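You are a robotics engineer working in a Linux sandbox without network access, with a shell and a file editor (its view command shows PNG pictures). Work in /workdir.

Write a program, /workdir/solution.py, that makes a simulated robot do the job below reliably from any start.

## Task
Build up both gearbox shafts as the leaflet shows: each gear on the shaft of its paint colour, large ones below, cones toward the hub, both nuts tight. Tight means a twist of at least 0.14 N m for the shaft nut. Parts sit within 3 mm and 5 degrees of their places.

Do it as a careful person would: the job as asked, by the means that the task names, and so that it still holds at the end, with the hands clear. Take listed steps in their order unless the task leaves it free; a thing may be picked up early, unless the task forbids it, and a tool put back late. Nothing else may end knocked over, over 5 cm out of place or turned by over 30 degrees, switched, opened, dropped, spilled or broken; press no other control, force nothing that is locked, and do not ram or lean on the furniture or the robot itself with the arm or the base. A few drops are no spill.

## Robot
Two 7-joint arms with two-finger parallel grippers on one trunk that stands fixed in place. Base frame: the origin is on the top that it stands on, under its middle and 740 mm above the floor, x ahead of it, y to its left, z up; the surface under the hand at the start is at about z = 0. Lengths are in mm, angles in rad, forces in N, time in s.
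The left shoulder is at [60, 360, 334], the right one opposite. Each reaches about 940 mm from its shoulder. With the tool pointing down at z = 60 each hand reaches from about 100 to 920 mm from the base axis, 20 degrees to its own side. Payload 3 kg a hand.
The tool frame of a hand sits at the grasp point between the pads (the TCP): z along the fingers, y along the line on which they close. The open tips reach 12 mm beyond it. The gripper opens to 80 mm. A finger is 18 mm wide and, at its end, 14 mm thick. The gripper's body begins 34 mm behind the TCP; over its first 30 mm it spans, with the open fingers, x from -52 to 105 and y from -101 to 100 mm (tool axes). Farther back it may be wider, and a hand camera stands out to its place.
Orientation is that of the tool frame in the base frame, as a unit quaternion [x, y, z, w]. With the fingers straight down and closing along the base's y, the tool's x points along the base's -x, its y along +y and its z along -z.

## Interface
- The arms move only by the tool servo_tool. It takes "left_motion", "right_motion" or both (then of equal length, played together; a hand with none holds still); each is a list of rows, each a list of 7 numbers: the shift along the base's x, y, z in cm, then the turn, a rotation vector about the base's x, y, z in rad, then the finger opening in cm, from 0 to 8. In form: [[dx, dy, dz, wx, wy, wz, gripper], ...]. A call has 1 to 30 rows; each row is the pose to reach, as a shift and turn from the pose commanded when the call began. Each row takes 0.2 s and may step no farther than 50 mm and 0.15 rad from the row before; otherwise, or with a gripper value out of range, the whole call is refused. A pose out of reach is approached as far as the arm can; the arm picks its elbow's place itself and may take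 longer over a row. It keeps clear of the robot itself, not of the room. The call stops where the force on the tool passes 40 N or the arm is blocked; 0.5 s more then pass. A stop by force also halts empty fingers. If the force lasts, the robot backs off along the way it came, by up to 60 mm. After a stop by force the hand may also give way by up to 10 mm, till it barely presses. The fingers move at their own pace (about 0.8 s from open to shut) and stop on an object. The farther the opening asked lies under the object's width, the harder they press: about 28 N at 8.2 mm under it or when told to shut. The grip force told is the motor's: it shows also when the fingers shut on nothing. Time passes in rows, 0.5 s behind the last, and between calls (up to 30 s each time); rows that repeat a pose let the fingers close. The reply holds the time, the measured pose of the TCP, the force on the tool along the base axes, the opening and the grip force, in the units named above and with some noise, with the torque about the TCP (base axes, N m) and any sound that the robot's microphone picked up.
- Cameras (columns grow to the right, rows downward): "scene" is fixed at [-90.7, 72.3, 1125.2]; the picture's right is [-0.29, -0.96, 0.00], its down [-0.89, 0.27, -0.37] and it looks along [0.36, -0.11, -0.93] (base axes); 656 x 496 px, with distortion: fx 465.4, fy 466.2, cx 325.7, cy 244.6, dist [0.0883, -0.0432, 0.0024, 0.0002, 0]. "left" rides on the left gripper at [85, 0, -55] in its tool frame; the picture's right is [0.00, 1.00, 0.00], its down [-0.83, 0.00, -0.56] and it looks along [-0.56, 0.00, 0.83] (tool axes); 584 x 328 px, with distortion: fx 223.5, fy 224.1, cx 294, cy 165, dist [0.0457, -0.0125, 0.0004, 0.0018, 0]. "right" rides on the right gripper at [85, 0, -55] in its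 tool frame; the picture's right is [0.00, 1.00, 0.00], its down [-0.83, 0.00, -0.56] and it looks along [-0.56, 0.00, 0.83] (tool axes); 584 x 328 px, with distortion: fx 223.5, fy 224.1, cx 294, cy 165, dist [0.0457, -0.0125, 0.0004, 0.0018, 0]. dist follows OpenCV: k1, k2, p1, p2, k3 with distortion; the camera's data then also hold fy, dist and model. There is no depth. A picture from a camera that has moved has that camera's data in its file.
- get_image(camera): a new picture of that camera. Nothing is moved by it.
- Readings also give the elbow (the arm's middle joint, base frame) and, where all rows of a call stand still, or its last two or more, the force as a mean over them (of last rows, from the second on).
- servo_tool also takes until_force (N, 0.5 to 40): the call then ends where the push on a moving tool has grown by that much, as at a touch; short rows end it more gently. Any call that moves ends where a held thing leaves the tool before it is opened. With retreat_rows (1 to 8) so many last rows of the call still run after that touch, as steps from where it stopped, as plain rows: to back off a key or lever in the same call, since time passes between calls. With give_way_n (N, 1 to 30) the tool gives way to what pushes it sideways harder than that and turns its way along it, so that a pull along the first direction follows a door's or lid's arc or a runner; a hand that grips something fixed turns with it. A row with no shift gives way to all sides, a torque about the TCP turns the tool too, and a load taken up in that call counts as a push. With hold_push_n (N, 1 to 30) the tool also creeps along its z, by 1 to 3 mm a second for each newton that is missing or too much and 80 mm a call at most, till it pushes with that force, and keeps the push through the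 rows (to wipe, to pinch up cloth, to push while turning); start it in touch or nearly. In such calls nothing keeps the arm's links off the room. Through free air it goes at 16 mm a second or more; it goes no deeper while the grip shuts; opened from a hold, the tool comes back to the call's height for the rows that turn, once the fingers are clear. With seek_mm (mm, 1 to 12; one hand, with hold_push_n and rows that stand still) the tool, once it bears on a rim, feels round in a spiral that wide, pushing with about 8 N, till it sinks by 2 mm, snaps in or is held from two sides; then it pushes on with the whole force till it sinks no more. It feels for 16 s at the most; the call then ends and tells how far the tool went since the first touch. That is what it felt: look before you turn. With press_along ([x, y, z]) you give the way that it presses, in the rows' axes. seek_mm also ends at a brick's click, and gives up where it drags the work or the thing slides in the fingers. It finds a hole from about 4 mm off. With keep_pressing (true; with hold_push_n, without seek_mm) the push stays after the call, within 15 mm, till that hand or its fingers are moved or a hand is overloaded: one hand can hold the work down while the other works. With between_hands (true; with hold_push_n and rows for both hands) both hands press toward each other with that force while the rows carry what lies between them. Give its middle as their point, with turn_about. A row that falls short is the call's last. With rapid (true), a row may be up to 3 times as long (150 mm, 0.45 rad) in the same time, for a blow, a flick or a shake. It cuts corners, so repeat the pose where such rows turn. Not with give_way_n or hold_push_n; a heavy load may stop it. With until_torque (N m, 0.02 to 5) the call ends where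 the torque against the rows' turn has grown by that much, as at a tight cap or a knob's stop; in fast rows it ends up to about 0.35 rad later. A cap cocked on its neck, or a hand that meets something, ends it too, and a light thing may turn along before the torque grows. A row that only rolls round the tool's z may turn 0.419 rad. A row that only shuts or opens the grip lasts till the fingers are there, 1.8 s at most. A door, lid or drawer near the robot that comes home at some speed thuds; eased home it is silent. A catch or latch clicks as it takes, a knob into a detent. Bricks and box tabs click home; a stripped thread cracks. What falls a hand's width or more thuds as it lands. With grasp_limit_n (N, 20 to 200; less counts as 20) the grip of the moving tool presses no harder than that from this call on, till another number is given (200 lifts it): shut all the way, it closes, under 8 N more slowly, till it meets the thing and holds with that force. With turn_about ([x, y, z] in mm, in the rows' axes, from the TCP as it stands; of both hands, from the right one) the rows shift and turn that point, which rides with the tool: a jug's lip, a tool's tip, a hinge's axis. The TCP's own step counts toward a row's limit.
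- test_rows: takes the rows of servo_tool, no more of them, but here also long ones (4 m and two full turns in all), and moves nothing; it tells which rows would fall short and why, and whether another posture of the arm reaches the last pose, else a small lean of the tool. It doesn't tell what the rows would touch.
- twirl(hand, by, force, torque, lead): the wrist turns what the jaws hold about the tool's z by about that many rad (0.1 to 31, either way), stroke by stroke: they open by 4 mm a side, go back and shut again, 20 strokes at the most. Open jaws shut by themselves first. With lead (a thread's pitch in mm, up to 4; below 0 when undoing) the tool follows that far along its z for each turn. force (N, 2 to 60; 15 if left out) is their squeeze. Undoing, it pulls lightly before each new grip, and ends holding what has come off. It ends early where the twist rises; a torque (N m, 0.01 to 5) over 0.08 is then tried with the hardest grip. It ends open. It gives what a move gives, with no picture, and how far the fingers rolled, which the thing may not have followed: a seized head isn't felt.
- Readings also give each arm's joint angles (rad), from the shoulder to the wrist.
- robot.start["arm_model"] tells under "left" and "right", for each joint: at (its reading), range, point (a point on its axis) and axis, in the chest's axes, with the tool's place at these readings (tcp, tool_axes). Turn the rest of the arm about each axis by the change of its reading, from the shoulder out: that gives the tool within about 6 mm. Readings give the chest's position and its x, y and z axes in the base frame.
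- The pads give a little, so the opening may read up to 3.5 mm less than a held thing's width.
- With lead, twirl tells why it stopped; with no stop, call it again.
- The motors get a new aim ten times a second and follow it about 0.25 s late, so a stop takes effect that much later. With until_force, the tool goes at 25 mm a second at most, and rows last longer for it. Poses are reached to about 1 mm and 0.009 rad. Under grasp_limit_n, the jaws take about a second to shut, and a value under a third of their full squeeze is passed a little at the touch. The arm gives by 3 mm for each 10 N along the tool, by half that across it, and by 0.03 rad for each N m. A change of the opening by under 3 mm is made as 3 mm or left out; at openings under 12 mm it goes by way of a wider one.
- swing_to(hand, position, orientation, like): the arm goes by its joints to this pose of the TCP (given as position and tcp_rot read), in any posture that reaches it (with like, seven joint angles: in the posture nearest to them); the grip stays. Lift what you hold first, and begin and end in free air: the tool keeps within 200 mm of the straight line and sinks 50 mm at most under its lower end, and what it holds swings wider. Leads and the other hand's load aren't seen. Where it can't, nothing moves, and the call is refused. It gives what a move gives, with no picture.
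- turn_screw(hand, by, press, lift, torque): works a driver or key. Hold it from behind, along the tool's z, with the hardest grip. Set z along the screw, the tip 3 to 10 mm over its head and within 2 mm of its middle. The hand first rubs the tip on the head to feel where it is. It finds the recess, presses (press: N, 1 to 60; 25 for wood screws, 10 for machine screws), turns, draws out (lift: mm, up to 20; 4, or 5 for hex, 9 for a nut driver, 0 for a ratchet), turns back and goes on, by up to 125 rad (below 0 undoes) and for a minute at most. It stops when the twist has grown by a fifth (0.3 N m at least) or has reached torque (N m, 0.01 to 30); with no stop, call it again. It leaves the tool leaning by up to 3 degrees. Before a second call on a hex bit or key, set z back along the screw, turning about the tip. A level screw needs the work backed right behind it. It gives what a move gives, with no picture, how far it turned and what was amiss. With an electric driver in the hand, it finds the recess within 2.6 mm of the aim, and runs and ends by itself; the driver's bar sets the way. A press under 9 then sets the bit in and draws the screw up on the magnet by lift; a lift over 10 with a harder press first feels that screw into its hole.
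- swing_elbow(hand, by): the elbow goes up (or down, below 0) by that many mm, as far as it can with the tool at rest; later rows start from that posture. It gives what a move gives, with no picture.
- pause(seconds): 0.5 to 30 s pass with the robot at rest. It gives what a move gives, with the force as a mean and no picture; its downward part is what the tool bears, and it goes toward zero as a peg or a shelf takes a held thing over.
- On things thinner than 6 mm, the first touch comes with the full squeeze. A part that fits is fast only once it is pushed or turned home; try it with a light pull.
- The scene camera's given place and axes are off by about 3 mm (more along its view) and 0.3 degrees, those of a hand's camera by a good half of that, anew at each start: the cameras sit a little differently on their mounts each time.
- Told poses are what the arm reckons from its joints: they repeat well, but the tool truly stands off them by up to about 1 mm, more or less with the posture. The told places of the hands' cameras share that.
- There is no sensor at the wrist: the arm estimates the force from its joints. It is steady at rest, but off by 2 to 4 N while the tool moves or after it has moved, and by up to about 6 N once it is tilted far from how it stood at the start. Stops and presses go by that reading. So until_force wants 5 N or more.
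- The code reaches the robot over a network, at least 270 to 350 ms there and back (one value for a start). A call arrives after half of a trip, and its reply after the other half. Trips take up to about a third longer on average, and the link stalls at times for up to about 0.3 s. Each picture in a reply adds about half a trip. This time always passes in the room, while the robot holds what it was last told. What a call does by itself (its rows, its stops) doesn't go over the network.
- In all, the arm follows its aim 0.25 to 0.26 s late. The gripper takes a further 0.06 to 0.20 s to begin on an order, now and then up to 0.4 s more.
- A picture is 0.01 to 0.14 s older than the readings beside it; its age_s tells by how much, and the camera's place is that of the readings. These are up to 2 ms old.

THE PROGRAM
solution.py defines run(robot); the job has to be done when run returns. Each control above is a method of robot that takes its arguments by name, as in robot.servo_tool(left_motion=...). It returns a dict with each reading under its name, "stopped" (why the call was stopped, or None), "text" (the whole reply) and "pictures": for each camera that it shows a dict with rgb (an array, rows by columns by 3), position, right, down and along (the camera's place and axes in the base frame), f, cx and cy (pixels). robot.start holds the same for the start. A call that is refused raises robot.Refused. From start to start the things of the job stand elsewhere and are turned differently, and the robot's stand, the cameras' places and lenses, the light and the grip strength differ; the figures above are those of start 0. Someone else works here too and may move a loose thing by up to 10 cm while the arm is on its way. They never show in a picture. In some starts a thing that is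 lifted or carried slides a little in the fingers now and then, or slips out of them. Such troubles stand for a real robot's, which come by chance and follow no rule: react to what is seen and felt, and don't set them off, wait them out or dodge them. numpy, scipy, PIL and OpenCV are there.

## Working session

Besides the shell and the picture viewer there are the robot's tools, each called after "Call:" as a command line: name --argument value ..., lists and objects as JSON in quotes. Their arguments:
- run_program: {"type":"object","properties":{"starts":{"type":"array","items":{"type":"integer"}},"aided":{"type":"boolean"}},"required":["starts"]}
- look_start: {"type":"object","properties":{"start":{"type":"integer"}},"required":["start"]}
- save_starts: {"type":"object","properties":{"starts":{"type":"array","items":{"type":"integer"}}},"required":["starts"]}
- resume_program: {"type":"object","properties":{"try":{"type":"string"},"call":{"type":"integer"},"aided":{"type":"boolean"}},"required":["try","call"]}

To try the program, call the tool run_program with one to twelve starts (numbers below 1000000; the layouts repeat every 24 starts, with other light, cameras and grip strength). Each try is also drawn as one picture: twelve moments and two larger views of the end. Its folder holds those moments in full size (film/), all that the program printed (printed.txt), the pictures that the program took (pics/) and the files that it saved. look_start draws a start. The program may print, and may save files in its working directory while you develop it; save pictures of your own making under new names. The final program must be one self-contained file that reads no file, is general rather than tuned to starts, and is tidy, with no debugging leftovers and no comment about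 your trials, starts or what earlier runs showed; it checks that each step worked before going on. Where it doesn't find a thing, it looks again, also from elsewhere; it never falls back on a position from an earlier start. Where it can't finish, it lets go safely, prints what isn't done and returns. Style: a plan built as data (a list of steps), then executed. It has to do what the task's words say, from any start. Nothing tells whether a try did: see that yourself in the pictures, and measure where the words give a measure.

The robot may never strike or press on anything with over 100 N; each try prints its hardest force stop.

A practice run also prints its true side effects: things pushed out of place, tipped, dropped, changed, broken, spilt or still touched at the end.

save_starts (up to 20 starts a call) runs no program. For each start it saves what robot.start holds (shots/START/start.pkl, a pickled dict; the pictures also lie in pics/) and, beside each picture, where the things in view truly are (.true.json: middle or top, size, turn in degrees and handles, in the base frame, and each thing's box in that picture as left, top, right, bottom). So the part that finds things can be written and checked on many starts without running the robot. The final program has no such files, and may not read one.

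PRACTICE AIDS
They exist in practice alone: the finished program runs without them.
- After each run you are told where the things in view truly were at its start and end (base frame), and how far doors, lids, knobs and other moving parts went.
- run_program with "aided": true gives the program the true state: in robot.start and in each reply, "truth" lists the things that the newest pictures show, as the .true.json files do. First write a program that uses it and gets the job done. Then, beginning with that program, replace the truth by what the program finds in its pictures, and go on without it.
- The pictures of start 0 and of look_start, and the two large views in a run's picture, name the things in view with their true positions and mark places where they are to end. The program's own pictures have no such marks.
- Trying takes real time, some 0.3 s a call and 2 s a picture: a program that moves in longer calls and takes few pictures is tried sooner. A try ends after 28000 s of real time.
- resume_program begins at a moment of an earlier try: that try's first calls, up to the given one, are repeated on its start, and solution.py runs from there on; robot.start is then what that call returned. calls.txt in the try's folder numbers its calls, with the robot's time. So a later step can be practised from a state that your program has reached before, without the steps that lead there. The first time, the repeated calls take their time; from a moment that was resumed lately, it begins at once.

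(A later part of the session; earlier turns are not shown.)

```bash
cd /workdir && cat src/00*.py src/1*.py src/2*.py 2>/dev/null; ls src dev
```

```text
"""Builds up both gearbox shafts as the leaflet shows.

The hand cameras survey the bench and measure the shafts. Each part is then looked at
from close by, picked up, measured in the fingers, threaded on its shaft and checked on
its seat. Last, the nuts are run down and tightened. Lengths are in mm, angles in rad.
"""
from contextlib import suppress
from dataclasses import dataclass, field, replace

import cv2
import numpy as np
from scipy.ndimage import gaussian_filter
from scipy.optimize import least_squares
from scipy.sparse.csgraph import dijkstra
from scipy.spatial.transform import Rotation

HANDS = ("left", "right")
UP = np.array([0.0, 0.0, 1.0])


class Trouble(Exception):
    """A step did not go as it should."""


class NoWay(Trouble):
    """No arm can get to a pose."""


def unit(v):
    v = np.asarray(v, float)
    return v / np.linalg.norm(v, axis=-1, keepdims=True)


def turn(rotvec):
    return Rotation.from_rotvec(rotvec).as_matrix()


def tool_axes(yaw, tilt=0.0):
    """Fingers down, turned by yaw and tilted about the line of closing (camera up if > 0)."""
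    return turn([0, 0, yaw]) @ turn([0, tilt, 0]) @ np.diag([-1.0, 1.0, -1.0])


def yaw_of(axes):
    return np.arctan2(-axes[0, 1], axes[1, 1])


def lattice(*steps):
    return np.stack(np.meshgrid(*steps, indexing="ij"), -1).reshape(-1, len(steps))


def beads(start, end, radius):
    """A row of spheres (x, y, z, radius) that fills a capsule."""
    count = int(np.ceil(np.linalg.norm(np.subtract(end, start)) / radius)) + 1
    return np.column_stack([np.linspace(start, end, count), np.full(count, radius)])


# ---------------------------------------------------------------- the things of the job

LEAFLET_WIDTH, LEAFLET_HEIGHT, LEAFLET_LEAN = 420.0, 265.0, np.radians(63)
PLATE_HALF, PLATE_TOP = np.array([136.0, 56.0]), 14.0
SHAFT_TOP, SHAFT_SPACING = 138.0, 140.0
LOWER_EDGE = np.array([-9.0, 0.0, 12.0])        # of the finger tips when the tool is tilted, in the tool frame

# Red, green and blue of a face and of a wall, as shares of the bench top's colour.
MATERIALS = {
    "steel": ((0.77, 0.82, 0.96), (0.42, 0.44, 0.50)),
    "iron": ((0.38, 0.41, 0.48), (0.22, 0.23, 0.26)),
    "black": ((0.26, 0.28, 0.33), (0.22, 0.23, 0.24)),
    "brass": ((0.68, 0.54, 0.26), (0.45, 0.35, 0.17)),
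    "gold": ((0.72, 0.66, 0.40), (0.46, 0.39, 0.19)),
    "yellow": ((1.28, 1.08, 0.42), (0.95, 0.78, 0.25)),
    "blue": ((0.22, 0.38, 0.98), (0.14, 0.24, 0.62)),
    "red": ((0.48, 0.18, 0.20), (0.48, 0.18, 0.20))}


@dataclass(eq=False)
class Kind:
    """A round thing, the way up it has on the shaft. Heights count from its foot."""
    name: str
    drums: list                 # inner radius, outer radius, foot, top, material
    rims: list                  # radius and height of the circles that show as edges
    walls: list = ()            # radius, foot and top of the walls that show as edges
    count: int = 1
    grip_width: float = 0.0
    tip_height: float = 0.0     # how low the finger tips go to grip it
    upside_down: tuple = None   # those two for the thing on its head, unless both its ends are alike
    side_tilt: float = np.pi / 2

    def __post_init__(self):
        self.solids = np.array([drum[:4] for drum in self.drums], float)
        self.bore, self.radius = self.solids[:, 0].min(), self.solids[:, 1].max()
        self.height = self.solids[:, 3].max()

    def inverted(self):
        if self.upside_down is None:
            return self
        drums = [(inner, outer, self.height - top, self.height - foot, material)
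                 for inner, outer, foot, top, material in self.drums]
        return Kind(self.name, drums, [], grip_width=self.upside_down[0], tip_height=self.upside_down[1])

    def depth(self, up):
        """How far below its foot the thing reaches, for a direction given in its own axes."""
        return (self.solids[:, 1:2] * np.hypot(*up[:2]) - self.solids[:, 2:] * up[2]).max()


def large_gear(colour, radius):
    return Kind(f"large {colour} gear",
                [(11.2, 14.5, 0, 19, "steel"), (11.2, 17.1, 19, 27.5, "steel"), (14.5, 23.5, 14, 19, "iron"),
                 (14.5, radius - 1, 0.1, 13.9, "iron"), (radius - 11, radius - 5, 0, 14, colour)],
                rims=[(radius - 10.8, 14), (radius - 4.9, 14), (15.4, 27.5), (11.2, 26.5)],
                grip_width=46, tip_height=14.7, upside_down=(2 * radius, 14))


def small_gear(colour, radius):
    return Kind(f"small {colour} gear",
                [(11.2, 14.5, 0, 27.5, "steel"), (14.5, 17.1, 0, 8.5, "steel"), (14.5, 23.5, 8.5, 13.5, "iron"),
                 (14.5, radius - 1, 13.5, 27.4, "iron"), (radius - 11, radius - 5, 26, 27.5, colour)],
                rims=[(radius - 11.1, 27.5), (radius - 4.8, 27.5), (11.3, 26.5)],
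                grip_width=2 * radius, tip_height=14, upside_down=(2 * radius, 2))


def shaft_kind(colour):
    return Kind(f"{colour} shaft",
                [(0, 46, 0, 14, "black"), (0, 28.3, 14, 32.4, colour), (0, 15.2, 32.4, 40, "steel"),
                 (0, 11, 40, 119, "steel"), (0, 8, 119, SHAFT_TOP - 0.5, "steel")],
                rims=[(6.9, SHAFT_TOP), (28.3, 32.4), (28.3, 14)],
                walls=[(8, 124, 135), (11, 44, 116), (28.3, 16, 30)])


BEARING = Kind("bearing", [(11.2, 15.5, 0, 14, "steel"), (15.5, 21, 0, 14, "red"), (21, 25, 0, 14, "steel")],
               rims=[(15.7, 13.6), (20.9, 13.6), (25.1, 13.6), (25, 0.2), (11.4, 0.7)],
               count=2, grip_width=49, tip_height=4.5)
RING = Kind("synchro ring", [(17.8, 23.4, 0, 8, "brass")],
            rims=[(17.6, 6.8), (17.8, 0.5), (23, 7.3), (23, 0.5)], count=4, grip_width=47, tip_height=1.5)
HUB = Kind("synchro hub", [(11.2, 24, 4, 18, "iron"), (24, 30, 0, 22, "black")],
           rims=[(11.3, 17.2), (30, 22), (30, 0.1), (25.8, 22.2)], count=2, grip_width=60, tip_height=8)
NUT = Kind("shaft nut", [(8.1, 15.2, 0, 2, "gold"), (8.1, 12.6, 2, 13, "gold")],
           rims=[(8.2, 13.2), (15.4, 0.6)], count=2, grip_width=24, tip_height=3.5,
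           upside_down=(30, 5), side_tilt=1.8)
LARGE = {"yellow": large_gear("yellow", 42), "blue": large_gear("blue", 36)}
SMALL = {"yellow": small_gear("yellow", 30), "blue": small_gear("blue", 27)}
KINDS = [BEARING, RING, HUB, NUT, *LARGE.values(), *SMALL.values()]
SHAFTS = {colour: shaft_kind(colour) for colour in ("yellow", "blue")}


@dataclass(eq=False)
class Part:
    """A loose part: the place of its foot and its axes. One that has fallen may lie in any way."""
    kind: Kind
    place: np.ndarray
    axes: np.ndarray = field(default_factory=lambda: np.eye(3))
    fallen: bool = False

    def middle(self):
        return self.place + self.kind.height / 2 * self.axes[:, 2]

    def drum(self):
        """An upright drum round the part: place, radius and top."""
        lean = np.hypot(*self.axes[2, :2])
        return (self.middle(), np.hypot(self.kind.radius, self.kind.height / 2 * lean),
                self.place[2] + self.kind.depth(-self.axes[2]))

    def settled(self):
        """The same part; one that lies flat on the bench with the right end up counts as fallen no more."""
        up = self.axes[2, 2] if self.kind.upside_down else abs(self.axes[2, 2])
        flat = up > 0.99 and self.middle()[2] < self.kind.height / 2 + 5
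        return Part(self.kind, self.middle() * [1, 1, 0]) if flat else self

    def inverted(self):
        """The same part, with its head taken for its foot."""
        return Part(self.kind.inverted(), self.place + self.kind.height * self.axes[:, 2], self.axes * [1, -1, -1])

    def grip(self, yaw, tilt):
        """The pose of a tool that grips the part, turned and tilted so in the part's axes."""
        axes, side = tool_axes(yaw, tilt), 1 if tilt >= 0 else -1
        edge = self.kind.tip_height * UP + 9 * side * max(np.cos(2 * tilt), -0.5) ** 3 * np.cross(axes[:, 1], UP)
        return self.place + self.axes @ (edge - axes @ (LOWER_EDGE * [side, 1, 1])), self.axes @ axes


@dataclass(eq=False)
class Shaft:
    colour: str
    place: np.ndarray
    stack: list = field(default_factory=list)       # kind and seat of what is on it
    measured: dict = field(default_factory=dict)    # its place as each arm reckons it

    def drums(self):
        bare = [(10, SHAFT_TOP), (13, 120), (30, 33)]
        return bare + [(kind.radius, seat + kind.height) for kind, seat in self.stack]
dev:
D.py
L.py
a.png
all.png
b.png
base.py
c1.py
cam.py
consts_tmp.py
d1.py
e1.py
e10.py
e11.py
e12.py
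e13.py
e14.py
e2.py
e3.py
e4.py
e5.py
e6.py
e7.py
e7b.py
e8.py
e9.py
ed.py
f1.py
f2.py
f3.py
g1.py
g2.py
g3.py
geo.py
h1.py
h2.py
h3.py
h4.py
h5.py
k1.py
k2.py
kin.py
layouts.json
leaf.py
leaf0.png
leaf1.png
leaf2.png
leaf3.png
leaf4.png
leaf5.png
leaf6.png
leaf7.png
leaf8.png
leaf9.png
lib1.py
m0.png
m1.png
mk.sh
mkrooms.py
mont.py
o.png
ortho.py
res.sh
rooms.json
s1.py
src_w5
t1.py
t2.py
t3.py
t4.py
t5.py
t6.py
tab.py
v.py
v2.py
w1.py
w2.py
w3.py
w4.py
w5.py
w6.py
w7.py
w8.py
w9.py
wrap.py
x1.py
x2.py
x3.py

src:
10_head.py
20_kinds.py
30_arm.py
40_motion.py
50_view.py
60_find.py
65_stray.py
70_job.py
80_plan.py
```

```bash
cd /workdir && cat src/30*.py src/40*.py
```

```text
# ---------------------------------------------------------------- arms and room

# Capsules (link, start, end, radius) from the right arm's foot, with all joints at zero; the left is its mirror image.
LINK_SHAPES = [
    (0, (-85, 0, 55), (0, 0, 55), 72), (0, (0, 0, 110), (0, 0, 140), 61),
    (1, (0, 0, 190), (0, -70, 334), 58), (2, (0, 70, 334), (0, 0, 480), 58),
    (3, (0, 0, 530), (82, 52, 650), 58), (4, (82, -52, 650), (0, 0, 760), 58),
    (5, (0, 0, 790), (0, 10, 830), 56), (5, (0, 50, 860), (0, 90, 960), 34),
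    (5, (0, 76, 1034), (0, 76, 1034), 54), (6, (0, 0, 1034), (0, 0, 1034), 52),
    (6, (-88, 0, 1000), (-88, 0, 1110), 46)]
# Capsules in the tool frame: palm, body, wrist handle, camera with its stalk.
HAND_SHAPES = [
    ((0, -82, -54), (0, 82, -54), 21), ((0, -72, -88), (0, 72, -88), 32),
    ((0, -65, -122), (0, 65, -122), 26), ((40, 0, -85), (85, 0, -57), 18), ((85, -8, -57), (85, 8, -57), 20)]
# Small spheres on the outer face of the box that sits on the hand, opposite the camera.
HAND_BOX = np.array([(-49, y, z, 3) for y in (-18, 0, 18) for z in (-46, -60, -75)], float)
# The camera mast between the arms, in the base frame.
MAST = np.vstack([
    beads((0, 0, 10), (0, 0, 35), 55), beads((0, 0, 70), (0, 0, 90), 32),
    beads((-110, 0, 115), (46, 0, 115), 26), beads((-10, 0, 130), (-165, 0, 720), 28),
    beads((-165, 0, 720), (-165, 0, 900), 28), beads((-150, 0, 1000), (-150, 0, 1000), 130)])
REACH_LIMIT_X = 745.0


class Arm:
    """Kinematics and rough shape of one arm; every method takes a batch of postures."""

    def __init__(self, start, hand):
        model = start["arm_model"][hand]
        chest, axes = np.array(start["chest position"]), np.array(start["chest axes"])
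        self.at = np.array(model["at"])
        self.low, self.high = np.array(model["range"]).T
        self.points = chest + np.array(model["point"]) @ axes
        self.axes = unit(np.array(model["axis"]) @ axes)
        self.tcp = chest + np.array(model["tcp"]) @ axes
        self.tool = Rotation.from_matrix((np.array(model["tool_axes"]) @ axes).T).as_matrix()
        self.foot = self.points[0] * [1, 1, 0]
        self.side = np.sign(self.foot[1])

        turns, shifts = self.links(np.zeros(7))
        centres, radii, owners = [], [], []
        for link, *capsule in LINK_SHAPES:
            row = beads(*capsule)
            centres.append((row[:, :3] * [1, -self.side, 1] + self.foot - shifts[0, link]) @ turns[0, link])
            radii.append(row[:, 3])
            owners += [link] * len(row)
        for capsule in HAND_SHAPES:
            row = beads(*capsule)
            centres.append(self.tcp + row[:, :3] @ self.tool.T)
            radii.append(row[:, 3])
            owners += [7] * len(row)
        self.centres, self.radii, self.owners = np.vstack(centres), np.hstack(radii), np.array(owners)

    def links(self, q):
        """How each link has turned and shifted since the start."""
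        q = np.atleast_2d(q)
        turns, shifts = [np.tile(np.eye(3), (len(q), 1, 1))], [np.zeros((len(q), 3))]
        for j in range(7):
            step = turn(np.outer(q[:, j] - self.at[j], self.axes[j]))
            offset = self.points[j] - step @ self.points[j]
            shifts.append(shifts[-1] + np.einsum("nab,nb->na", turns[-1], offset))
            turns.append(turns[-1] @ step)
        return np.stack(turns, 1), np.stack(shifts, 1)

    def pose(self, q):
        turns, shifts = self.links(q)
        return turns[:, 7] @ self.tcp + shifts[:, 7], turns[:, 7] @ self.tool

    def spheres(self, q):
        turns, shifts = self.links(q)
        return np.einsum("nkab,kb->nka", turns[:, self.owners], self.centres) + shifts[:, self.owners]

    def slack(self, q):
        """The distance to the nearest joint limit."""
        return np.minimum(q - self.low, self.high - q).min(-1)

    def linearise(self, q, position, axes):
        """How far the tool is from the poses, and how the joints move it (300 mm count as 1 rad)."""
        turns, shifts = self.links(q)
        tcp = turns[:, 7] @ self.tcp + shifts[:, 7]
        twist = Rotation.from_matrix(axes @ (turns[:, 7] @ self.tool).transpose(0, 2, 1))
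        lines = np.einsum("njab,jb->nja", turns[:, :7], self.axes)
        pivots = np.einsum("njab,jb->nja", turns[:, :7], self.points) + shifts[:, :7]
        return (np.hstack([(position - tcp) / 300, twist.as_rotvec()]),
                np.concatenate([np.cross(lines, tcp[:, None] - pivots) / 300, lines], 2))

    def solve(self, position, axes, q, steps=40):
        """Postures near q that put the tool at the poses, and which of them get there."""
        q = np.array(np.atleast_2d(q), float)
        for left in range(steps, 0, -1):
            error, jac = self.linearise(q, position, axes)
            inverse = jac @ np.linalg.inv(jac.transpose(0, 2, 1) @ jac + 1e-4 * np.eye(6))
            ease = np.maximum(self.low + 0.35 - q, 0) - np.maximum(q - self.high + 0.35, 0)
            ease *= 0.5 * (left > 4)
            step = ease + np.einsum("nja,na->nj", inverse, error - np.einsum("nja,nj->na", jac, ease))
            step /= np.maximum(1, np.abs(step).max(1, keepdims=True) / 0.4)
            q = np.clip(q + step, self.low + 0.02, self.high - 0.02)
        return q, np.linalg.norm(self.linearise(q, position, axes)[0], axis=1) < 2e-3

    def shifted(self, start, shift):
        """Postures with the tool shifted; it may lean a little where that spares the joints."""
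        q, (position, axes) = start, self.pose(start)
        weight = np.array([100, 100, 100, 3, 3, 10])
        for _ in range(5):
            error, jac = self.linearise(q, position + shift, axes)
            pull = np.einsum("nja,na->nj", jac * weight, error * weight) + start - q
            normal = (jac * weight) @ (jac * weight).transpose(0, 2, 1) + np.eye(7)
            q = q + np.linalg.solve(normal, pull[..., None])[..., 0]
        return q

    def bearing(self, position):
        return np.arctan2(position[1] - self.foot[1], position[0] - self.foot[0])

    def seed(self, position, yaw):
        """A first guess with the elbow up."""
        bearing = self.bearing(position)
        middle = (self.low[6] + self.high[6]) / 2
        roll = (self.side * (yaw - bearing) - middle + np.pi) % (2 * np.pi) - np.pi + middle
        return np.array([-self.side * bearing, 0.2, 0.0, 2.1, 0.0, 0.85, roll])


@dataclass
class Room:
    """What the arms have to keep clear of."""
    leaflet: np.ndarray = None
    shafts: dict = field(default_factory=dict)
    loose: list = field(default_factory=list)

    def leaflet_gap(self, points):
        if self.leaflet is None:
            return np.maximum(470 - points[..., 0], points[..., 2] - LEAFLET_HEIGHT)
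        x, y, z = np.moveaxis((points - [*self.leaflet[:2], 0]) @ turn([0, 0, self.leaflet[2]]), -1, 0)
        front = z * np.cos(LEAFLET_LEAN) - x * np.sin(LEAFLET_LEAN)
        across = np.maximum(front, z - LEAFLET_HEIGHT)
        aside = np.abs(y) - LEAFLET_WIDTH / 2
        return np.hypot(np.maximum(across, 0), np.maximum(aside, 0)) + np.minimum(np.maximum(across, aside), 0)

    def gap(self, points, skip=None):
        """The distance from points to the nearest thing on the bench, but for skip."""
        gap = np.minimum(self.leaflet_gap(points), REACH_LIMIT_X - points[..., 0])
        drums = [part.drum() for part in self.loose if part is not skip]
        for shaft in self.shafts.values():
            if shaft is not skip:
                drums += [(shaft.place, *drum) for drum in shaft.drums()]
        for place, radius, top in drums:
            out = np.linalg.norm(points[..., :2] - place[:2], axis=-1) - radius
            over = points[..., 2] - top
            gap = np.minimum(gap, np.hypot(np.maximum(out, 0), np.maximum(over, 0)))
        if self.shafts:
            middle, axes = self.plate()
            beyond = np.abs((points - middle) @ axes) - [*PLATE_HALF, PLATE_TOP]
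            gap = np.minimum(gap, np.linalg.norm(np.maximum(beyond, 0), axis=-1))
        return gap

    def plate(self):
        a, b = (shaft.place * [1, 1, 0] for shaft in self.shafts.values())
        return (a + b) / 2, np.column_stack([unit(b - a), np.cross(UP, unit(b - a)), UP])

    def plate_block(self):
        middle, axes = self.plate()
        return lattice([-1, 1], [-1, 1], [0, 1]) * [*PLATE_HALF + 2, PLATE_TOP] @ axes.T + middle

    def blocks(self):
        """The corners of convex blocks round the mast, the leaflet and the shafts."""
        blocks = [prism(bead[:3], bead[3], -0.7 * bead[3], 0.7 * bead[3]) for bead in MAST if bead[2] < 400]
        if self.leaflet is not None:
            depth = LEAFLET_HEIGHT / np.tan(LEAFLET_LEAN)
            corners = np.array([(x, side * (LEAFLET_WIDTH / 2 + 5), z) for side in (-1, 1)
                                for x, z in ((-4, 0), (depth, LEAFLET_HEIGHT), (depth + 60, 0))])
            blocks.append(corners @ turn([0, 0, self.leaflet[2]]).T + [*self.leaflet[:2], 0])
        for shaft in self.shafts.values():
            blocks += [prism(shaft.place, radius + 2, 0, top) for radius, top in shaft.drums()]
        return blocks


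def prism(place, radius, low, high):
    angles = np.linspace(0, 2 * np.pi, 12, endpoint=False)
    return place + np.array([(radius * np.cos(a), radius * np.sin(a), z) for a in angles for z in (low, high)])


def sphere_gap(centres, radii, others, other_radii):
    """The least gap between two sets of spheres, for each posture."""
    between = np.linalg.norm(centres[:, :, None] - others[:, None], axis=-1)
    return (between - radii[:, None] - other_radii).min((1, 2))


# ---------------------------------------------------------------- moving

PARKED = np.array([-1.2, -0.2, 0.0, 2.2, 0.0, 1.14, 0.0])
FULLY_OPEN = 80.0
CARRYING_HEIGHT = 200.0
FREE_SWAY = 0.9                             # how far a load may be tilted on its way, if it cannot be kept level
CLEARANCE, LEAST_CLEARANCE = 10.0, 2.0      # between an arm and the things on the bench


def other(hand):
    return "right" if hand == "left" else "left"


@dataclass
class Way:
    """A pose of a tool, and the posture from which it goes there in a straight line."""
    hand: str
    position: np.ndarray
    axes: np.ndarray
    start: np.ndarray
    merit: float
    part: Part = None       # the part to grip, and the same with that end up which the hand comes from
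    end: Part = None

    def is_like(self, way):
        return np.linalg.norm(self.position - way.position) < 10 and np.abs(self.axes - way.axes).max() < 0.1


class Mover:
    """Moves the hands, and keeps the latest readings."""

    def __init__(self, robot, room):
        self.robot, self.room, self.reading = robot, room, robot.start
        self.arms = {hand: Arm(robot.start, hand) for hand in HANDS}
        self.aim = {hand: self.pose(hand) for hand in HANDS}
        self.asked = {hand: FULLY_OPEN for hand in HANDS}
        self.load = {hand: None for hand in HANDS}
        self.random = np.random.default_rng(0)

    def pose(self, hand):
        return (np.array(self.reading[f"{hand}_position"], float),
                Rotation.from_quat(self.reading[f"{hand}_tcp_rot"]).as_matrix())

    def posture(self, hand):
        return np.array(self.reading[f"{hand}_joint angles"], float)

    def width(self, hand):
        return self.reading[f"{hand}_grip_width"]

    def call(self, control, **arguments):
        try:
            reply = getattr(self.robot, control)(**arguments)
        except self.robot.Refused as refusal:
            raise Trouble(f"{control} was refused: {refusal}") from None
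        self.reading = {**self.reading, **reply}
        return reply

    def margin(self, hand, q, opening=None, skip=None, idle_posture=None, clearance=CLEARANCE):
        """How much room to spare (mm, below 0 for too little) the arm has in each posture."""
        arm, idle = self.arms[hand], self.arms[other(hand)]
        idle_posture = self.posture(other(hand)) if idle_posture is None else idle_posture
        centres, radii = arm.spheres(q), arm.radii
        half = (self.width(hand) if opening is None else opening) / 2 + 7
        tips = np.vstack([beads((0, side * half, 2), (0, side * half, -24), 10) for side in (-1, 1)])
        if self.load[hand] is not None:
            tips = np.vstack([tips, self.load[hand].shape()])
        corners = np.array([(x, side * (half + y), 12) for x in (-9, 9) for y in (-7, 5) for side in (-1, 1)])
        position, axes = arm.pose(q)
        tip_centres, box, corners = (position[:, None] + np.einsum("nab,kb->nka", axes, points[:, :3])
                                     for points in (tips, HAND_BOX, corners))
        near, far, end = arm.owners <= 2, arm.owners >= 3, arm.owners >= 5
        moving = np.concatenate([centres[:, far], tip_centres, box], 1)
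        moving_radii = np.hstack([radii[far], tips[:, 3], HAND_BOX[:, 3]])
        return np.min([
            sphere_gap(centres[:, end], radii[end], centres[:, near], radii[near]) - 32,
            sphere_gap(moving, moving_radii, idle.spheres(idle_posture), idle.radii) - 36,
            sphere_gap(moving, moving_radii, MAST[None, :, :3], MAST[:, 3]) - 3,
            (self.room.gap(centres[:, far], skip) - radii[far]).min(1) - clearance,
            (centres[:, far, 2] - radii[far]).min(1) - 5,
            2 * (self.room.gap(tip_centres, skip) - tips[:, 3]).min(1) - 6,
            2 * (self.room.gap(box) - HAND_BOX[:, 3]).min(1) - 6,
            5 * (box[..., 2] - HAND_BOX[:, 3]).min(1),
            30 * (np.minimum(corners[..., 2], self.room.gap(corners, skip)).min(1) - 0.5),
            300 * (arm.slack(q) - 0.03)], 0)

    def lean(self, hand, q):
        """How far from upright the hand holds its load in each posture, or else how far its fingers tilt."""
        up = -UP if self.load[hand] is None else self.load[hand].axes[:, 2]
        return np.arccos(np.clip(self.arms[hand].pose(q)[1][:, 2] @ up, -1, 1))

    def levelled(self, hand, q):
        """Postures near q that hold the load upright, and no higher than the shafts call for."""
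        positions, axes = self.arms[hand].pose(q)
        positions[:, 2] = np.minimum(positions[:, 2], CARRYING_HEIGHT)
        axes = turn(np.cross(axes @ self.load[hand].axes[:, 2], UP) / np.sinc(self.lean(hand, q) / np.pi)[:, None]) @ axes
        q, found = self.arms[hand].solve(positions, axes, q, 20)
        return q[found]

    def stopovers(self, hand, ends, count, sway):
        """Clear postures that a swing may pass through: over its ends, and scattered between them."""
        arm = self.arms[hand]
        places, axes, seeds = [], [], []
        for q in ends:
            (position,), (now,) = arm.pose(q)
            outward = unit((position - arm.foot) * [1, 1, 0])
            for rise in (40, 100, 180):
                for out in (-80, 0, 70, 150):
                    places.append(position + rise * UP + out * outward)
                    axes.append(now)
                    seeds.append(q)
        q, found = arm.solve(np.array(places), np.array(axes), np.array(seeds), 20)
        share = np.clip(self.random.uniform(-0.3, 1.3, (count, 3)), 0, 1)[:, [0, 1, 1, 1, 2, 2, 2]]
        scattered = (ends[0] + share * (ends[1] - ends[0])
                     + self.random.uniform(0, 1, (count, 1)) * [0, -0.6, 0, -0.4, 0, 0, 0]
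                     + self.random.normal(size=(count, 7)) * [0.25, 0.2, 0.2, 0.2, 0.2, 0.25, 0.3])
        if self.load[hand] is not None and sway < FREE_SWAY:
            scattered = self.levelled(hand, scattered)
        q = np.vstack([q[found], scattered])
        return q[(self.margin(hand, q) > 15) & (self.lean(hand, q) < max(FREE_SWAY, self.lean(hand, ends).max() + 0.1))]

    def swing_is_clear(self, hand, start, end, sway):
        share = np.linspace(0, 1, max(8, int(np.abs(end - start).max() / 0.04)))
        q = start + share[:, None] * (end - start)
        path, lean = self.arms[hand].pose(q)[0], self.lean(hand, q)
        line = path[0] + share[:, None] * (path[-1] - path[0])
        if np.linalg.norm(path - line, axis=1).max() > 180 or path[:, 2].min() < line[:, 2].min() - 8:
            return False
        if self.load[hand] is not None and lean.max() > max(lean[0], lean[-1]) + sway:
            return False
        margin = self.margin(hand, q)
        travelled = np.linalg.norm(path - path[0], axis=1), np.linalg.norm(path - path[-1], axis=1)
        wanted = np.minimum(margin[0] - 3 + 0.1 * travelled[0], margin[-1] - 3 + 0.1 * travelled[1])
        return bool((margin >= np.minimum(wanted, 15)).all())

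    def route(self, hand, nodes, barred, sway):
        """The shortest chain of clear swings from the first node to the second, or None."""
        cost = np.linalg.norm((nodes[:, None] - nodes) * [1.5, 1.5, 1, 1, 0.7, 0.7, 0.4], axis=-1)
        too_high = np.maximum(self.arms[hand].pose(nodes)[0][:, 2] - CARRYING_HEIGHT, 0) * (self.load[hand] is not None)
        cost = 0.8 + cost + 0.15 * cost ** 2 + 0.01 * (too_high[:, None] + too_high)
        cleared = set()
        for _ in range(250):
            toward = dijkstra(cost, indices=1, return_predecessors=True)[1]
            chain = [0]
            while chain[-1] > 1 or chain == [0]:
                chain.append(toward[chain[-1]])
            if chain[-1] < 0:
                break
            for a, b in zip(chain, chain[1:]):
                refused = any(np.allclose(nodes[[a, b]], pair, atol=0.05) for pair in barred)
                if (a, b) not in cleared and (refused or not self.swing_is_clear(hand, nodes[a], nodes[b], sway)):
                    cost[a, b] = cost[b, a] = 0
                    break
                cleared.add((a, b))
            else:
                return nodes[chain]
        return None

    def swing(self, hand, goal):
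        """Goes by the joints to a posture, round whatever is in the way; tells whether it got there."""
        barred = []
        for count, sway in ((0, 0.15), (100, 0.15), (200, 0.15), (200, 0.3), (400, FREE_SWAY), (400, FREE_SWAY)):
            nodes = np.array([self.posture(hand), goal])
            if np.abs(nodes[0] - goal).max() < 0.02:
                return True
            if count:
                nodes = np.vstack([nodes, self.stopovers(hand, nodes, count, sway)])
            chain = self.route(hand, nodes, barred, sway)
            if chain is None:
                continue
            for q in chain[1:]:
                if not self.try_swing(hand, q):
                    barred.append(np.array([self.posture(hand), q]))
                    break
            else:
                return True
            if sum(np.array_equal(end, goal) for _, end in barred) > 1:
                break
        return False

    def try_swing(self, hand, q):
        (position,), (axes,) = self.arms[hand].pose(q)
        try:
            self.call("swing_to", hand=hand, position=position.tolist(), like=q.tolist(),
                      orientation=Rotation.from_matrix(axes).as_quat().tolist())
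        except Trouble:
            return False
        self.aim[hand] = position, axes
        if self.reading["stopped"]:
            self.aim[hand] = self.pose(hand)
            raise Trouble(f"the {hand} arm was stopped: {self.reading['stopped']}")
        return True

    def rows(self, hand, position, axes, pace):
        start, start_axes = self.aim[hand]
        shift, twist = position - start, Rotation.from_matrix(axes @ start_axes.T).as_rotvec()
        count = int(np.clip(np.ceil(max(np.linalg.norm(shift) / pace, np.linalg.norm(twist) / 0.12)), 1, 26))
        return [[*(shift * i / count / 10).tolist(), *(twist * i / count).tolist(), self.asked[hand] / 10]
                for i in range(1, count + 1)]

    def glide(self, hand, position=None, axes=None, opening=None, pace=25, rest=0, **options):
        """Moves the tool in a straight line; tells whether it got there."""
        position = self.aim[hand][0] if position is None else np.asarray(position, float)
        axes = self.aim[hand][1] if axes is None else axes
        if opening is not None:
            self.asked[hand] = float(np.clip(opening, 0, FULLY_OPEN))
        rows = self.rows(hand, position, axes, pace)
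        self.call("servo_tool", **{f"{hand}_motion": rows + rows[-1:] * rest}, **options)
        arrived = not self.reading["stopped"] and np.linalg.norm(self.pose(hand)[0] - position) < 3
        self.aim[hand] = self.pose(hand) if self.reading["stopped"] else (position, axes)
        return arrived

    def posture_for(self, hand, position, axes, seed):
        q, found = self.arms[hand].solve(np.asarray(position, float), axes, seed)
        if not found[0]:
            raise Trouble(f"the {hand} hand cannot reach {np.round(position)}")
        return q[0]

    def ways(self, hand, poses, opening, skip, clearance=CLEARANCE):
        """The clear ways to some poses, each given as (position, axes, way back, demerit)."""
        arm = self.arms[hand]
        positions, axes, backs, demerits = (np.array(column) for column in zip(*poses))
        q, found = arm.solve(positions, axes, [arm.seed(position, yaw_of(tool)) for position, tool, *_ in poses])
        found &= (np.abs(q[:, 4]) < 1.6) & (q[:, 5] > 0.4 * np.abs(q[:, 4]) - 0.1)
        if not found.any():
            return []
        q, positions, axes, backs, demerits = (column[found] for column in (q, positions, axes, backs, demerits))
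        starts = arm.shifted(q, backs)
        margin = np.minimum(*(self.margin(hand, each, opening, skip, PARKED, clearance) for each in (q, starts)))
        slack = np.minimum(arm.slack(q), arm.slack(starts))
        merits = (np.minimum(margin, 30) + 4 * np.minimum(margin, 5) + 40 * np.minimum(slack, 0.3)
                  - np.abs(q - [0, 0, 0, 0, 0, 0, -0.8]) @ [0, 0, 5, 0, 6, 0, 1] - demerits)
        return [Way(hand, positions[i], axes[i], starts[i], merits[i]) for i in np.flatnonzero(margin > 0)]

    def begin(self, ways, opening=None):
        """Goes to the start of the best of some ways that can be reached, and returns that way."""
        for _ in range(5):
            way = max(ways, key=lambda way: way.merit, default=None)
            if way is None:
                break
            ways = [each for each in ways if each.hand != way.hand or np.abs(each.start - way.start).max() > 0.35]
            self.park(other(way.hand))
            if opening is not None and abs(self.width(way.hand) - opening) > 3:
                self.glide(way.hand, opening=opening)
            if self.swing(way.hand, way.start):
                return way
        raise NoWay("no hand finds a clear way there")

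    def park(self, hand):
        if np.abs(self.posture(hand) - PARKED).max() > 0.2 and not self.swing(hand, PARKED):
            raise Trouble(f"the {hand} arm finds no clear way back")
```

```bash
cd /workdir && cat src/50*.py src/60*.py
```

```text
# ---------------------------------------------------------------- pictures

class View:
    """A picture with its camera. A mount is a correction (shift, turn) in the camera's axes."""

    def __init__(self, picture, mount=None, tool=None):
        self.picture = picture
        self.rgb = picture["rgb"].astype(np.float32)
        self.told = Rotation.from_matrix(np.array([picture[a] for a in ("right", "down", "along")]).T).as_matrix()
        self.set_mount(np.zeros(6) if mount is None else mount)
        tones = np.sqrt(self.rgb)
        self.gradients = [gaussian_filter(tones, (0.8, 0.8, 0), order) for order in ((0, 1, 0), (1, 0, 0))]
        self.free = np.ones(self.rgb.shape[:2], np.uint8)
        if tool is not None:
            self.mask_fingers(*tool)

    def set_mount(self, mount):
        self.centre = np.array(self.picture["position"], float) + self.told @ mount[:3]
        self.axes = self.told @ turn(mount[3:])

    def mask_fingers(self, position, axes, opening, holding=False):
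        """Leaves out what the fingers hide; of a thing between them, only their near halves hide any."""
        inside = 0 if holding else -2
        for side in (-1, 1):
            corners = np.array([(x, side * (opening / 2 + y), z) for x in (4 if holding else -12, 12)
                                for y, z in ((inside, 14), (17, 14), (inside, -14), (5, -45), (36, -45))])
            outline = cv2.convexHull(self.project(position + corners @ axes.T).astype(np.int32))
            cv2.fillConvexPoly(self.free, outline, 0)

    def project(self, points):
        lens = self.picture
        local = (points - self.centre) @ self.axes
        flat = np.clip(local[..., :2] / np.maximum(local[..., 2:], 1e-3), -1.5, 1.5)
        x, y = flat[..., 0], flat[..., 1]
        k1, k2, p1, p2, k3 = lens.get("dist", np.zeros(5))
        r2 = x * x + y * y
        gain = 1 + r2 * (k1 + r2 * (k2 + r2 * k3))
        u = x * gain + 2 * p1 * x * y + p2 * (r2 + 2 * x * x)
        v = y * gain + 2 * p2 * x * y + p1 * (r2 + 2 * y * y)
        return np.stack([u * lens["f"] + lens["cx"], v * lens.get("fy", lens["f"]) + lens["cy"]], -1)

    @staticmethod
    def sample(image, pixels):
        if not len(pixels):
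            return np.zeros(pixels.shape[:-1] + image.shape[2:], np.float32)
        flat = pixels.reshape(len(pixels), -1, 2).astype(np.float32)
        values = cv2.remap(image, flat, None, cv2.INTER_LINEAR, borderMode=cv2.BORDER_CONSTANT)
        return values.reshape(pixels.shape[:-1] + image.shape[2:])

    def shows(self, pixels):
        return self.sample(self.free.astype(np.float32), pixels) > 0.99

    def slope(self, pixels, normals):
        """How fast the colour changes along the normals."""
        across, down = (self.sample(gradient, pixels) for gradient in self.gradients)
        return np.linalg.norm(across * normals[..., :1] + down * normals[..., 1:], axis=-1)


def cast(solids, origins, rays):
    """For each drum: how far the rays go until they meet it (inf if never), and if that is on a face."""
    inner, outer, low, high = np.float32(solids.T).reshape(4, -1, *[1] * (rays.ndim - 1))
    (x, y, z), (u, v, w) = np.float32(np.moveaxis(origins, -1, 0)), np.float32(np.moveaxis(rays, -1, 0)) + 1e-6
    flat = u * u + v * v
    nearest = -(x * u + y * v) / flat
    aside = (x * v - y * u) ** 2 / flat
    hole, body = (np.sqrt(np.maximum(radius ** 2 - aside, 0) / flat) for radius in (inner, outer))
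    first, last = np.minimum((low - z) / w, (high - z) / w), np.maximum((low - z) / w, (high - z) / w)
    entry = np.maximum(np.maximum(first, nearest - body), 0)
    entry = np.where((entry > nearest - hole) & (entry < nearest + hole), nearest + hole, entry)
    return np.where(entry < np.minimum(last, nearest + body), entry, np.inf), entry == first


@dataclass
class Sighting:
    """A thing as it may stand in a picture; screens are drums round its axis that hide some of it."""
    view: View
    kind: Kind
    place: np.ndarray
    axes: np.ndarray = field(default_factory=lambda: np.eye(3))
    screens: list = ()

    def project(self, points):
        return self.view.project(self.place + points @ self.axes.T)

    def outline(self):
        """Points on the edges that can be seen (in the thing's own axes), their pixels and normals."""
        eye = (self.view.centre - self.place) @ self.axes
        points, along = [], []
        for radius, height in self.kind.rims:
            angle = np.linspace(0, 2 * np.pi, 48, endpoint=False)
            points.append(np.column_stack([radius * np.cos(angle), radius * np.sin(angle), np.full(48, height)]))
            along.append(np.cross(UP, points[-1]) / radius)
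        for radius, low, high in self.kind.walls:
            graze = np.arccos(min(1, radius / np.hypot(*eye[:2])))
            for angle in np.arctan2(eye[1], eye[0]) + np.array([-graze, graze]):
                foot = radius * np.array([np.cos(angle), np.sin(angle), 0])
                points.append(np.linspace(foot + low * UP, foot + high * UP, int((high - low) / 2.5) + 2))
                along.append(np.tile(UP, (len(points[-1]), 1)))
        points, along = np.vstack(points), np.vstack(along)
        solids = np.vstack([self.kind.solids + [0.7, -0.7, 0.7, -0.7], *self.screens])
        seen = np.isinf(cast(solids, points, eye - points)[0]).all(0) & self.view.shows(self.project(points))
        pixels = self.project(points[seen])
        tangents = unit(self.project(points[seen] + 0.1 * along[seen]) - pixels)
        return points[seen], pixels, tangents[:, ::-1] * [1, -1]

    def edges(self, search):
        """Where the picture has those edges, within search pixels of where they should be."""
        points, pixels, normals = self.outline()
        offsets = np.arange(-search - 0.25, search + 0.3, 0.25)
        strip = pixels[:, None] + offsets[:, None] * normals[:, None]
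        slope = self.view.slope(strip, normals[:, None])
        peak = (slope[:, 1:-1] > slope[:, :-2]) & (slope[:, 1:-1] >= slope[:, 2:])
        rating = peak * slope[:, 1:-1] * np.exp(-0.5 * (offsets[1:-1] / search) ** 2)
        best, row = rating.argmax(1) + 1, np.arange(len(points))
        near = np.abs(offsets - offsets[best, None]) <= 1
        mass = near * np.maximum(slope - 0.7 * slope[row, best, None], 0) + 1e-9
        offset = (mass * offsets).sum(1) / mass.sum(1)
        found = self.view.shows(strip).all(1) & (rating.max(1) > 0.15)
        return Edges(points, pixels + offset[:, None] * normals, normals, found * np.minimum(slope[row, best], 1))


@dataclass
class Edges:
    points: np.ndarray
    pixels: np.ndarray
    normals: np.ndarray
    weights: np.ndarray

    def misses(self, sighting):
        return ((sighting.project(self.points) - self.pixels) * self.normals).sum(1)


def settle(sightings, edges, start, guess, spread, slack):
    """The unknowns that lay the outlines on the edges, and the share of edges that are then met.

    sightings(unknowns) lists a Sighting for each Edges; spread tells how far off guess may be.
    """
    weights = np.hstack([found.weights for found in edges])

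    def misses(values):
        return np.hstack([found.misses(sighting) for found, sighting in zip(edges, sightings(values))])

    def residuals(values):
        miss = misses(values)
        return np.hstack([weights * np.sign(miss) * np.sqrt(np.log1p((miss / slack) ** 2)), (values - guess) / spread])

    values = least_squares(residuals, start, x_scale=spread, max_nfev=12).x
    return values, ((np.abs(misses(values)) < 0.8) & (weights > 0)).sum() / max(len(weights), 30)


def fit_edges(sighting, trials, guess, spread):
    """Fits the unknowns of sighting(unknowns) to its picture, beginning with the best of the trials."""
    usual = sighting(guess)
    points, _, normals = usual.outline()
    if len(points) < 20:
        return np.array(guess), 0.0
    pixels = np.array([sighting(trial).project(points) for trial in trials])
    values = trials[np.minimum(usual.view.slope(pixels, normals), 0.8).sum(1).argmax()]
    for search in (2.5, 1.75, 1.5):
        values, share = settle(lambda v: [sighting(v)], [sighting(values).edges(search)],
                               values, guess, spread, search / 3)
    return values, share


def locate(view, kind, place, reach):
    """Where a thing stands upright within reach of a place, and the share of its edges that are met."""
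    steps = np.arange(-reach, reach + 0.1, 0.75)
    shift, share = fit_edges(lambda v: Sighting(view, kind, place + [*v, 0]),
                             lattice(steps, steps), np.zeros(2), np.full(2, reach))
    return place + [*shift, 0], share


def calibrate(views, shafts):
    """A camera's mount and the shafts' places, from pictures of them as (view, colour)."""
    edges = []
    for view, colour in views:
        place, _ = locate(view, SHAFTS[colour], shafts[colour].place, 9)
        edges.append(Sighting(view, SHAFTS[colour], place).edges(1.5))

    def places(values):
        return {colour: shafts[colour].place + [*shift, values[6]]
                for colour, shift in zip(shafts, values[7:].reshape(2, 2))}

    def sightings(values):
        for view, _ in views:
            view.set_mount(values[:6])
        return [Sighting(view, SHAFTS[colour], places(values)[colour]) for view, colour in views]

    guess, spread = np.zeros(11), np.array([2, 2, 2, 0.004, 0.004, 0.004, 0.5, 5, 5, 5, 5])
    values, _ = settle(sightings, edges, guess, guess, spread, 3)
    for search in (2.5, 1.5, 1.5):
        edges = [sighting.edges(search) for sighting in sightings(values)]
        values, share = settle(sightings, edges, values, guess, spread, search / 3)
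    return values[:6], places(values), share

# ---------------------------------------------------------------- finding things

CELL = 2.0
BENCH_MIDDLE = np.array([330.0, 0.0])
BENCH_X, BENCH_Y = np.arange(-20, 740, CELL), np.arange(-760, 760, CELL)


def traits(shares):
    """Lightness, redness and yellowness of colours given as shares of the bench top's."""
    red, green, blue = np.moveaxis(shares, -1, 0)
    light = (red + green + blue) / 3
    return np.stack([np.minimum(light, 1.3) - 1, 3 * (red - green) / (light + 0.4),
                     2 * ((red + green) / 2 - blue) / (light + 0.4)], -1).astype(np.float32)


def bench_colour(colours, seen, points):
    """The colour that the bare bench top has at each cell."""
    coarse, seen, points = colours[::4, ::4], seen[::4, ::4], points[::4, ::4]
    far = np.linalg.norm(points[..., :2] - BENCH_MIDDLE, axis=-1)
    sample = coarse[seen & (far <= np.quantile(far[seen], 0.4))]
    low, high = np.quantile(sample.sum(1), [0.4, 0.75])
    bench = usual = np.median(sample[(sample.sum(1) >= low) & (sample.sum(1) <= high)], 0)
    for slack in (0.35, 0.25, 0.15):
        light, red, yellow = np.moveaxis(traits(coarse / bench), -1, 0)
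        bare = (seen & (np.abs(light) < slack) & (np.hypot(red, yellow) < 0.15)).astype(np.float32)[..., None]
        bench = ((cv2.GaussianBlur(coarse * bare, (0, 0), 4) + 1e-3 * usual)
                 / (cv2.GaussianBlur(bare, (0, 0), 4)[..., None] + 1e-3))
    return cv2.resize(bench, colours.shape[1::-1])


def grid(xs, ys):
    return np.stack([*np.meshgrid(xs, ys, indexing="ij"), np.zeros((len(xs), len(ys)))], -1)


def blur(image, width):
    return cv2.GaussianBlur(image, (0, 0), width / CELL)


def contrasts(looks, seen):
    """The traits with most of the broad shading taken out."""
    looks[..., 0] -= 0.85 * blur(looks[..., 0] * seen, 9) / (blur(seen, 9) + 1e-3)
    return looks * seen[..., None] * np.float32([2, 1, 1])


def template(kind, axes, eye):
    """How a thing that lies so on the bench at the origin looks from eye, laid flat, and where."""
    lift = kind.height / 2 * abs(axes[2, 2]) + kind.radius * np.hypot(*axes[2, :2])
    place = lift * UP - kind.height / 2 * axes[:, 2]
    slant = np.linalg.norm(eye[:2]) / max(eye[2] - 2 * lift, 40)
    half = int(min(kind.radius + 14 + 2 * lift * slant, 100) / CELL)
    points = grid(*[np.arange(-half, half + 1) * CELL] * 2)
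    depth, face = cast(kind.solids, (eye - place) @ axes, (points - eye) @ axes)
    drum, met = depth.argmin(0), np.isfinite(depth.min(0))
    paints = np.array([MATERIALS[name] for *_, name in kind.drums])
    out = np.linalg.norm(points, axis=-1)
    shade = 1 - 0.4 * np.exp(np.minimum(kind.radius - out, 0) / (3 + 1.2 * lift))
    shade[out < kind.bore * abs(axes[2, 2])] = 1 / (1 + 2.5 * (kind.height / max(kind.bore, 1)) ** 2)
    wall = ~np.take_along_axis(face, drum[None], 0)[0]
    colours = np.where(met[..., None], paints[drum, wall.astype(int)], shade[..., None])
    pixel = np.linalg.norm(eye) / 224
    looks = traits(blur(colours.astype(np.float32), 0.6 + 0.9 * pixel))
    looks[..., 1:] = blur(looks[..., 1:], 1.4 * pixel)
    area = cv2.dilate(np.float32(met | (out < kind.bore)), np.ones((3, 3)), iterations=3)
    return contrasts(looks, np.ones_like(area)) * area[..., None], area


def cells_behind(points, eye):
    """The cells of the bench (column, row) that lie behind points."""
    behind = eye + (points - eye) * eye[2] / np.maximum(eye[2] - points[..., 2:], 20)
    return (behind[..., 1::-1] - [BENCH_Y[0], BENCH_X[0]]) / CELL


def hidden(blocks, eye):
    """The cells of the bench that convex blocks hide."""
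    cells = np.zeros((len(BENCH_X), len(BENCH_Y)), np.uint8)
    for corners in blocks:
        cv2.fillConvexPoly(cells, cv2.convexHull(np.rint(cells_behind(corners, eye)).astype(np.int32)), 1)
    return cells > 0


class Flat:
    """A picture laid flat on the bench, without what the fixed things of the room hide."""

    def __init__(self, view, room):
        self.eye, points = view.centre, grid(BENCH_X, BENCH_Y)
        pixels = view.project(points)
        seen = view.shows(pixels) & (unit(self.eye - points)[..., 2] > 0.5)
        seen &= ~hidden(room.blocks() + ([room.plate_block()] if room.shafts else []), self.eye)
        self.seen = seen.astype(np.float32)
        colours = view.sample(view.rgb, pixels)
        looks = traits(colours / bench_colour(colours, seen, points))
        self.white = (looks[..., 0] > 0.15) * self.seen
        self.bare = (np.abs(looks) < [0.25, 0.15, 0.15]).all(-1) * self.seen
        odd = np.minimum(np.linalg.norm(looks, axis=-1), 0.6) * self.seen
        self.busy = blur(odd, 10) - blur(odd, 40) / (blur(self.seen, 40) + 1e-3) > 0.08
        looks = contrasts(looks, self.seen)
        self.layers = np.pad(np.dstack([looks, (looks ** 2).sum(-1), self.seen]), ((50, 50), (50, 50), (0, 0)))

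    def match(self, kind, axes, where):
        """How well the thing fits (0 to 1) in each cell of where, and how much that counts."""
        fit, weight = np.zeros_like(self.seen), cv2.erode(self.seen, np.ones((15, 15)))
        size = int(self.eye[2] / 7 / CELL)
        for i, j in np.unique(np.argwhere(where & (self.seen > 0)) // size, axis=0) * size:
            tile = np.s_[i:i + size, j:j + size]
            middle = np.array([BENCH_X[tile[0]].mean(), BENCH_Y[tile[1]].mean(), 0])
            looks, area = template(kind, axes, self.eye - middle)
            own, half, (rows, columns) = (looks ** 2).sum(-1), len(area) // 2, fit[tile].shape
            window = self.layers[i + 50 - half:i + 50 + half + rows, j + 50 - half:j + 50 + half + columns]
            shared = cv2.matchTemplate(window[..., :3].copy(), looks, cv2.TM_CCORR)
            there = cv2.matchTemplate(window[..., 3].copy(), area, cv2.TM_CCORR)
            shown = cv2.matchTemplate(window[..., 4].copy(), own, cv2.TM_CCORR)
            fit[tile] = 2 * shared / (there + shown + 1)
            weight[tile] = np.clip(2.5 * shown / own.sum() - 1.5, 0, 1)
        return cv2.dilate(fit, np.ones((3, 3))), weight


def average(values, weights):
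    return sum(v * w for v, w in zip(values, weights)) / (sum(weights) + 0.02)


def busy_cells(flats):
    busy = average([flat.busy for flat in flats], [flat.seen for flat in flats]) > 0.4
    return cv2.erode(busy.astype(np.uint8), np.ones((7, 7))) > 0


def best_places(flats, kind, axes, where, count):
    """The places where a thing fits best in all pictures together, each as (fit, place)."""
    fits = average(*zip(*(flat.match(kind, axes, where) for flat in flats))) * where
    fits, places = blur(fits, 2), []
    for _ in range(count):
        i, j = np.unravel_index(fits.argmax(), fits.shape)
        places.append((float(fits[i, j]), np.array([BENCH_X[i], BENCH_Y[j], 0.0])))
        cv2.circle(fits, (int(j), int(i)), int(1.5 * kind.radius / CELL), 0, -1)
    return places


def find_bench(flats):
    """The cells of the bench top, without its rim."""
    bare = average([flat.bare for flat in flats], [flat.seen for flat in flats]) > 0.6
    _, labels, sizes, _ = cv2.connectedComponentsWithStats(cv2.erode(bare.astype(np.uint8), np.ones((5, 5))))
    cells = np.argwhere(labels == 1 + sizes[1:, cv2.CC_STAT_AREA].argmax())
    bench = cv2.fillConvexPoly(np.zeros(bare.shape, np.uint8), cv2.convexHull(cells[:, ::-1]), 1)
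    return cv2.erode(bench, np.ones((7, 7))) > 0


def find_leaflet(flats):
    """The middle of the leaflet's lower edge and its turn, or None."""
    white = average([flat.white for flat in flats], [flat.seen for flat in flats])
    cells = grid(*[np.arange(-270, 271, CELL)] * 2)
    best, leaflet = 0.4, None
    for yaw in np.arange(-0.5, 0.5, 0.02):
        x, y, _ = np.moveaxis(np.abs(cells @ turn([0, 0, yaw]) - [6, 0, 0]) * [1, 1, 0], -1, 0)
        ahead = np.abs((cells @ turn([0, 0, yaw]))[..., 0] + 10) < 8
        margin, beside = (x < 6) & (y < LEAFLET_WIDTH / 2), (x < 6) & (y > LEAFLET_WIDTH / 2) & (y < 260)
        kernel = (margin * 1.0 - beside - 0.75 * (ahead & (y < 260))) / margin.sum()
        fits = cv2.filter2D(np.float32(white), -1, kernel, borderType=cv2.BORDER_CONSTANT)
        fits[BENCH_X < 250] = 0
        i, j = np.unravel_index(fits.argmax(), fits.shape)
        if fits[i, j] > best:
            best, leaflet = fits[i, j], np.array([BENCH_X[i], BENCH_Y[j], yaw])
    return leaflet


def find_shafts(flats, where):
    """Both shafts by their painted feet, or none."""
    where = where & (cv2.dilate(busy_cells(flats).astype(np.uint8), np.ones((15, 15))) > 0)
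    yellow, blue = (best_places(flats, SHAFTS[colour], np.eye(3), where, 3) for colour in ("yellow", "blue"))
    pairs = [(a + b, first, second) for a, first in yellow for b, second in blue
             if min(a, b) > 0.45 and abs(np.linalg.norm(first - second) - SHAFT_SPACING) < 12]
    if not pairs:
        return {}
    _, first, second = max(pairs, key=lambda pair: pair[0])
    return {"yellow": Shaft("yellow", first), "blue": Shaft("blue", second)}


def find_parts(flats, where, wanted, least=0.55):
    """Loose parts, the surest first; wanted tells how many of each kind there are."""
    where = where & busy_cells(flats)
    sightings = [(fit, Part(kind, place)) for kind, count in wanted.items() if count
                 for fit, place in best_places(flats, kind, np.eye(3), where, count + 3)]
    parts = []
    for fit, part in sorted(sightings, key=lambda sighting: -sighting[0]):
        free = all(np.linalg.norm(part.place - known.place) > 0.7 * (part.kind.radius + known.kind.radius)
                   for known in parts)
        if fit > least and free and sum(known.kind is part.kind for known in parts) < wanted[part.kind]:
            part.fit = fit
            parts.append(part)
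    return parts
```

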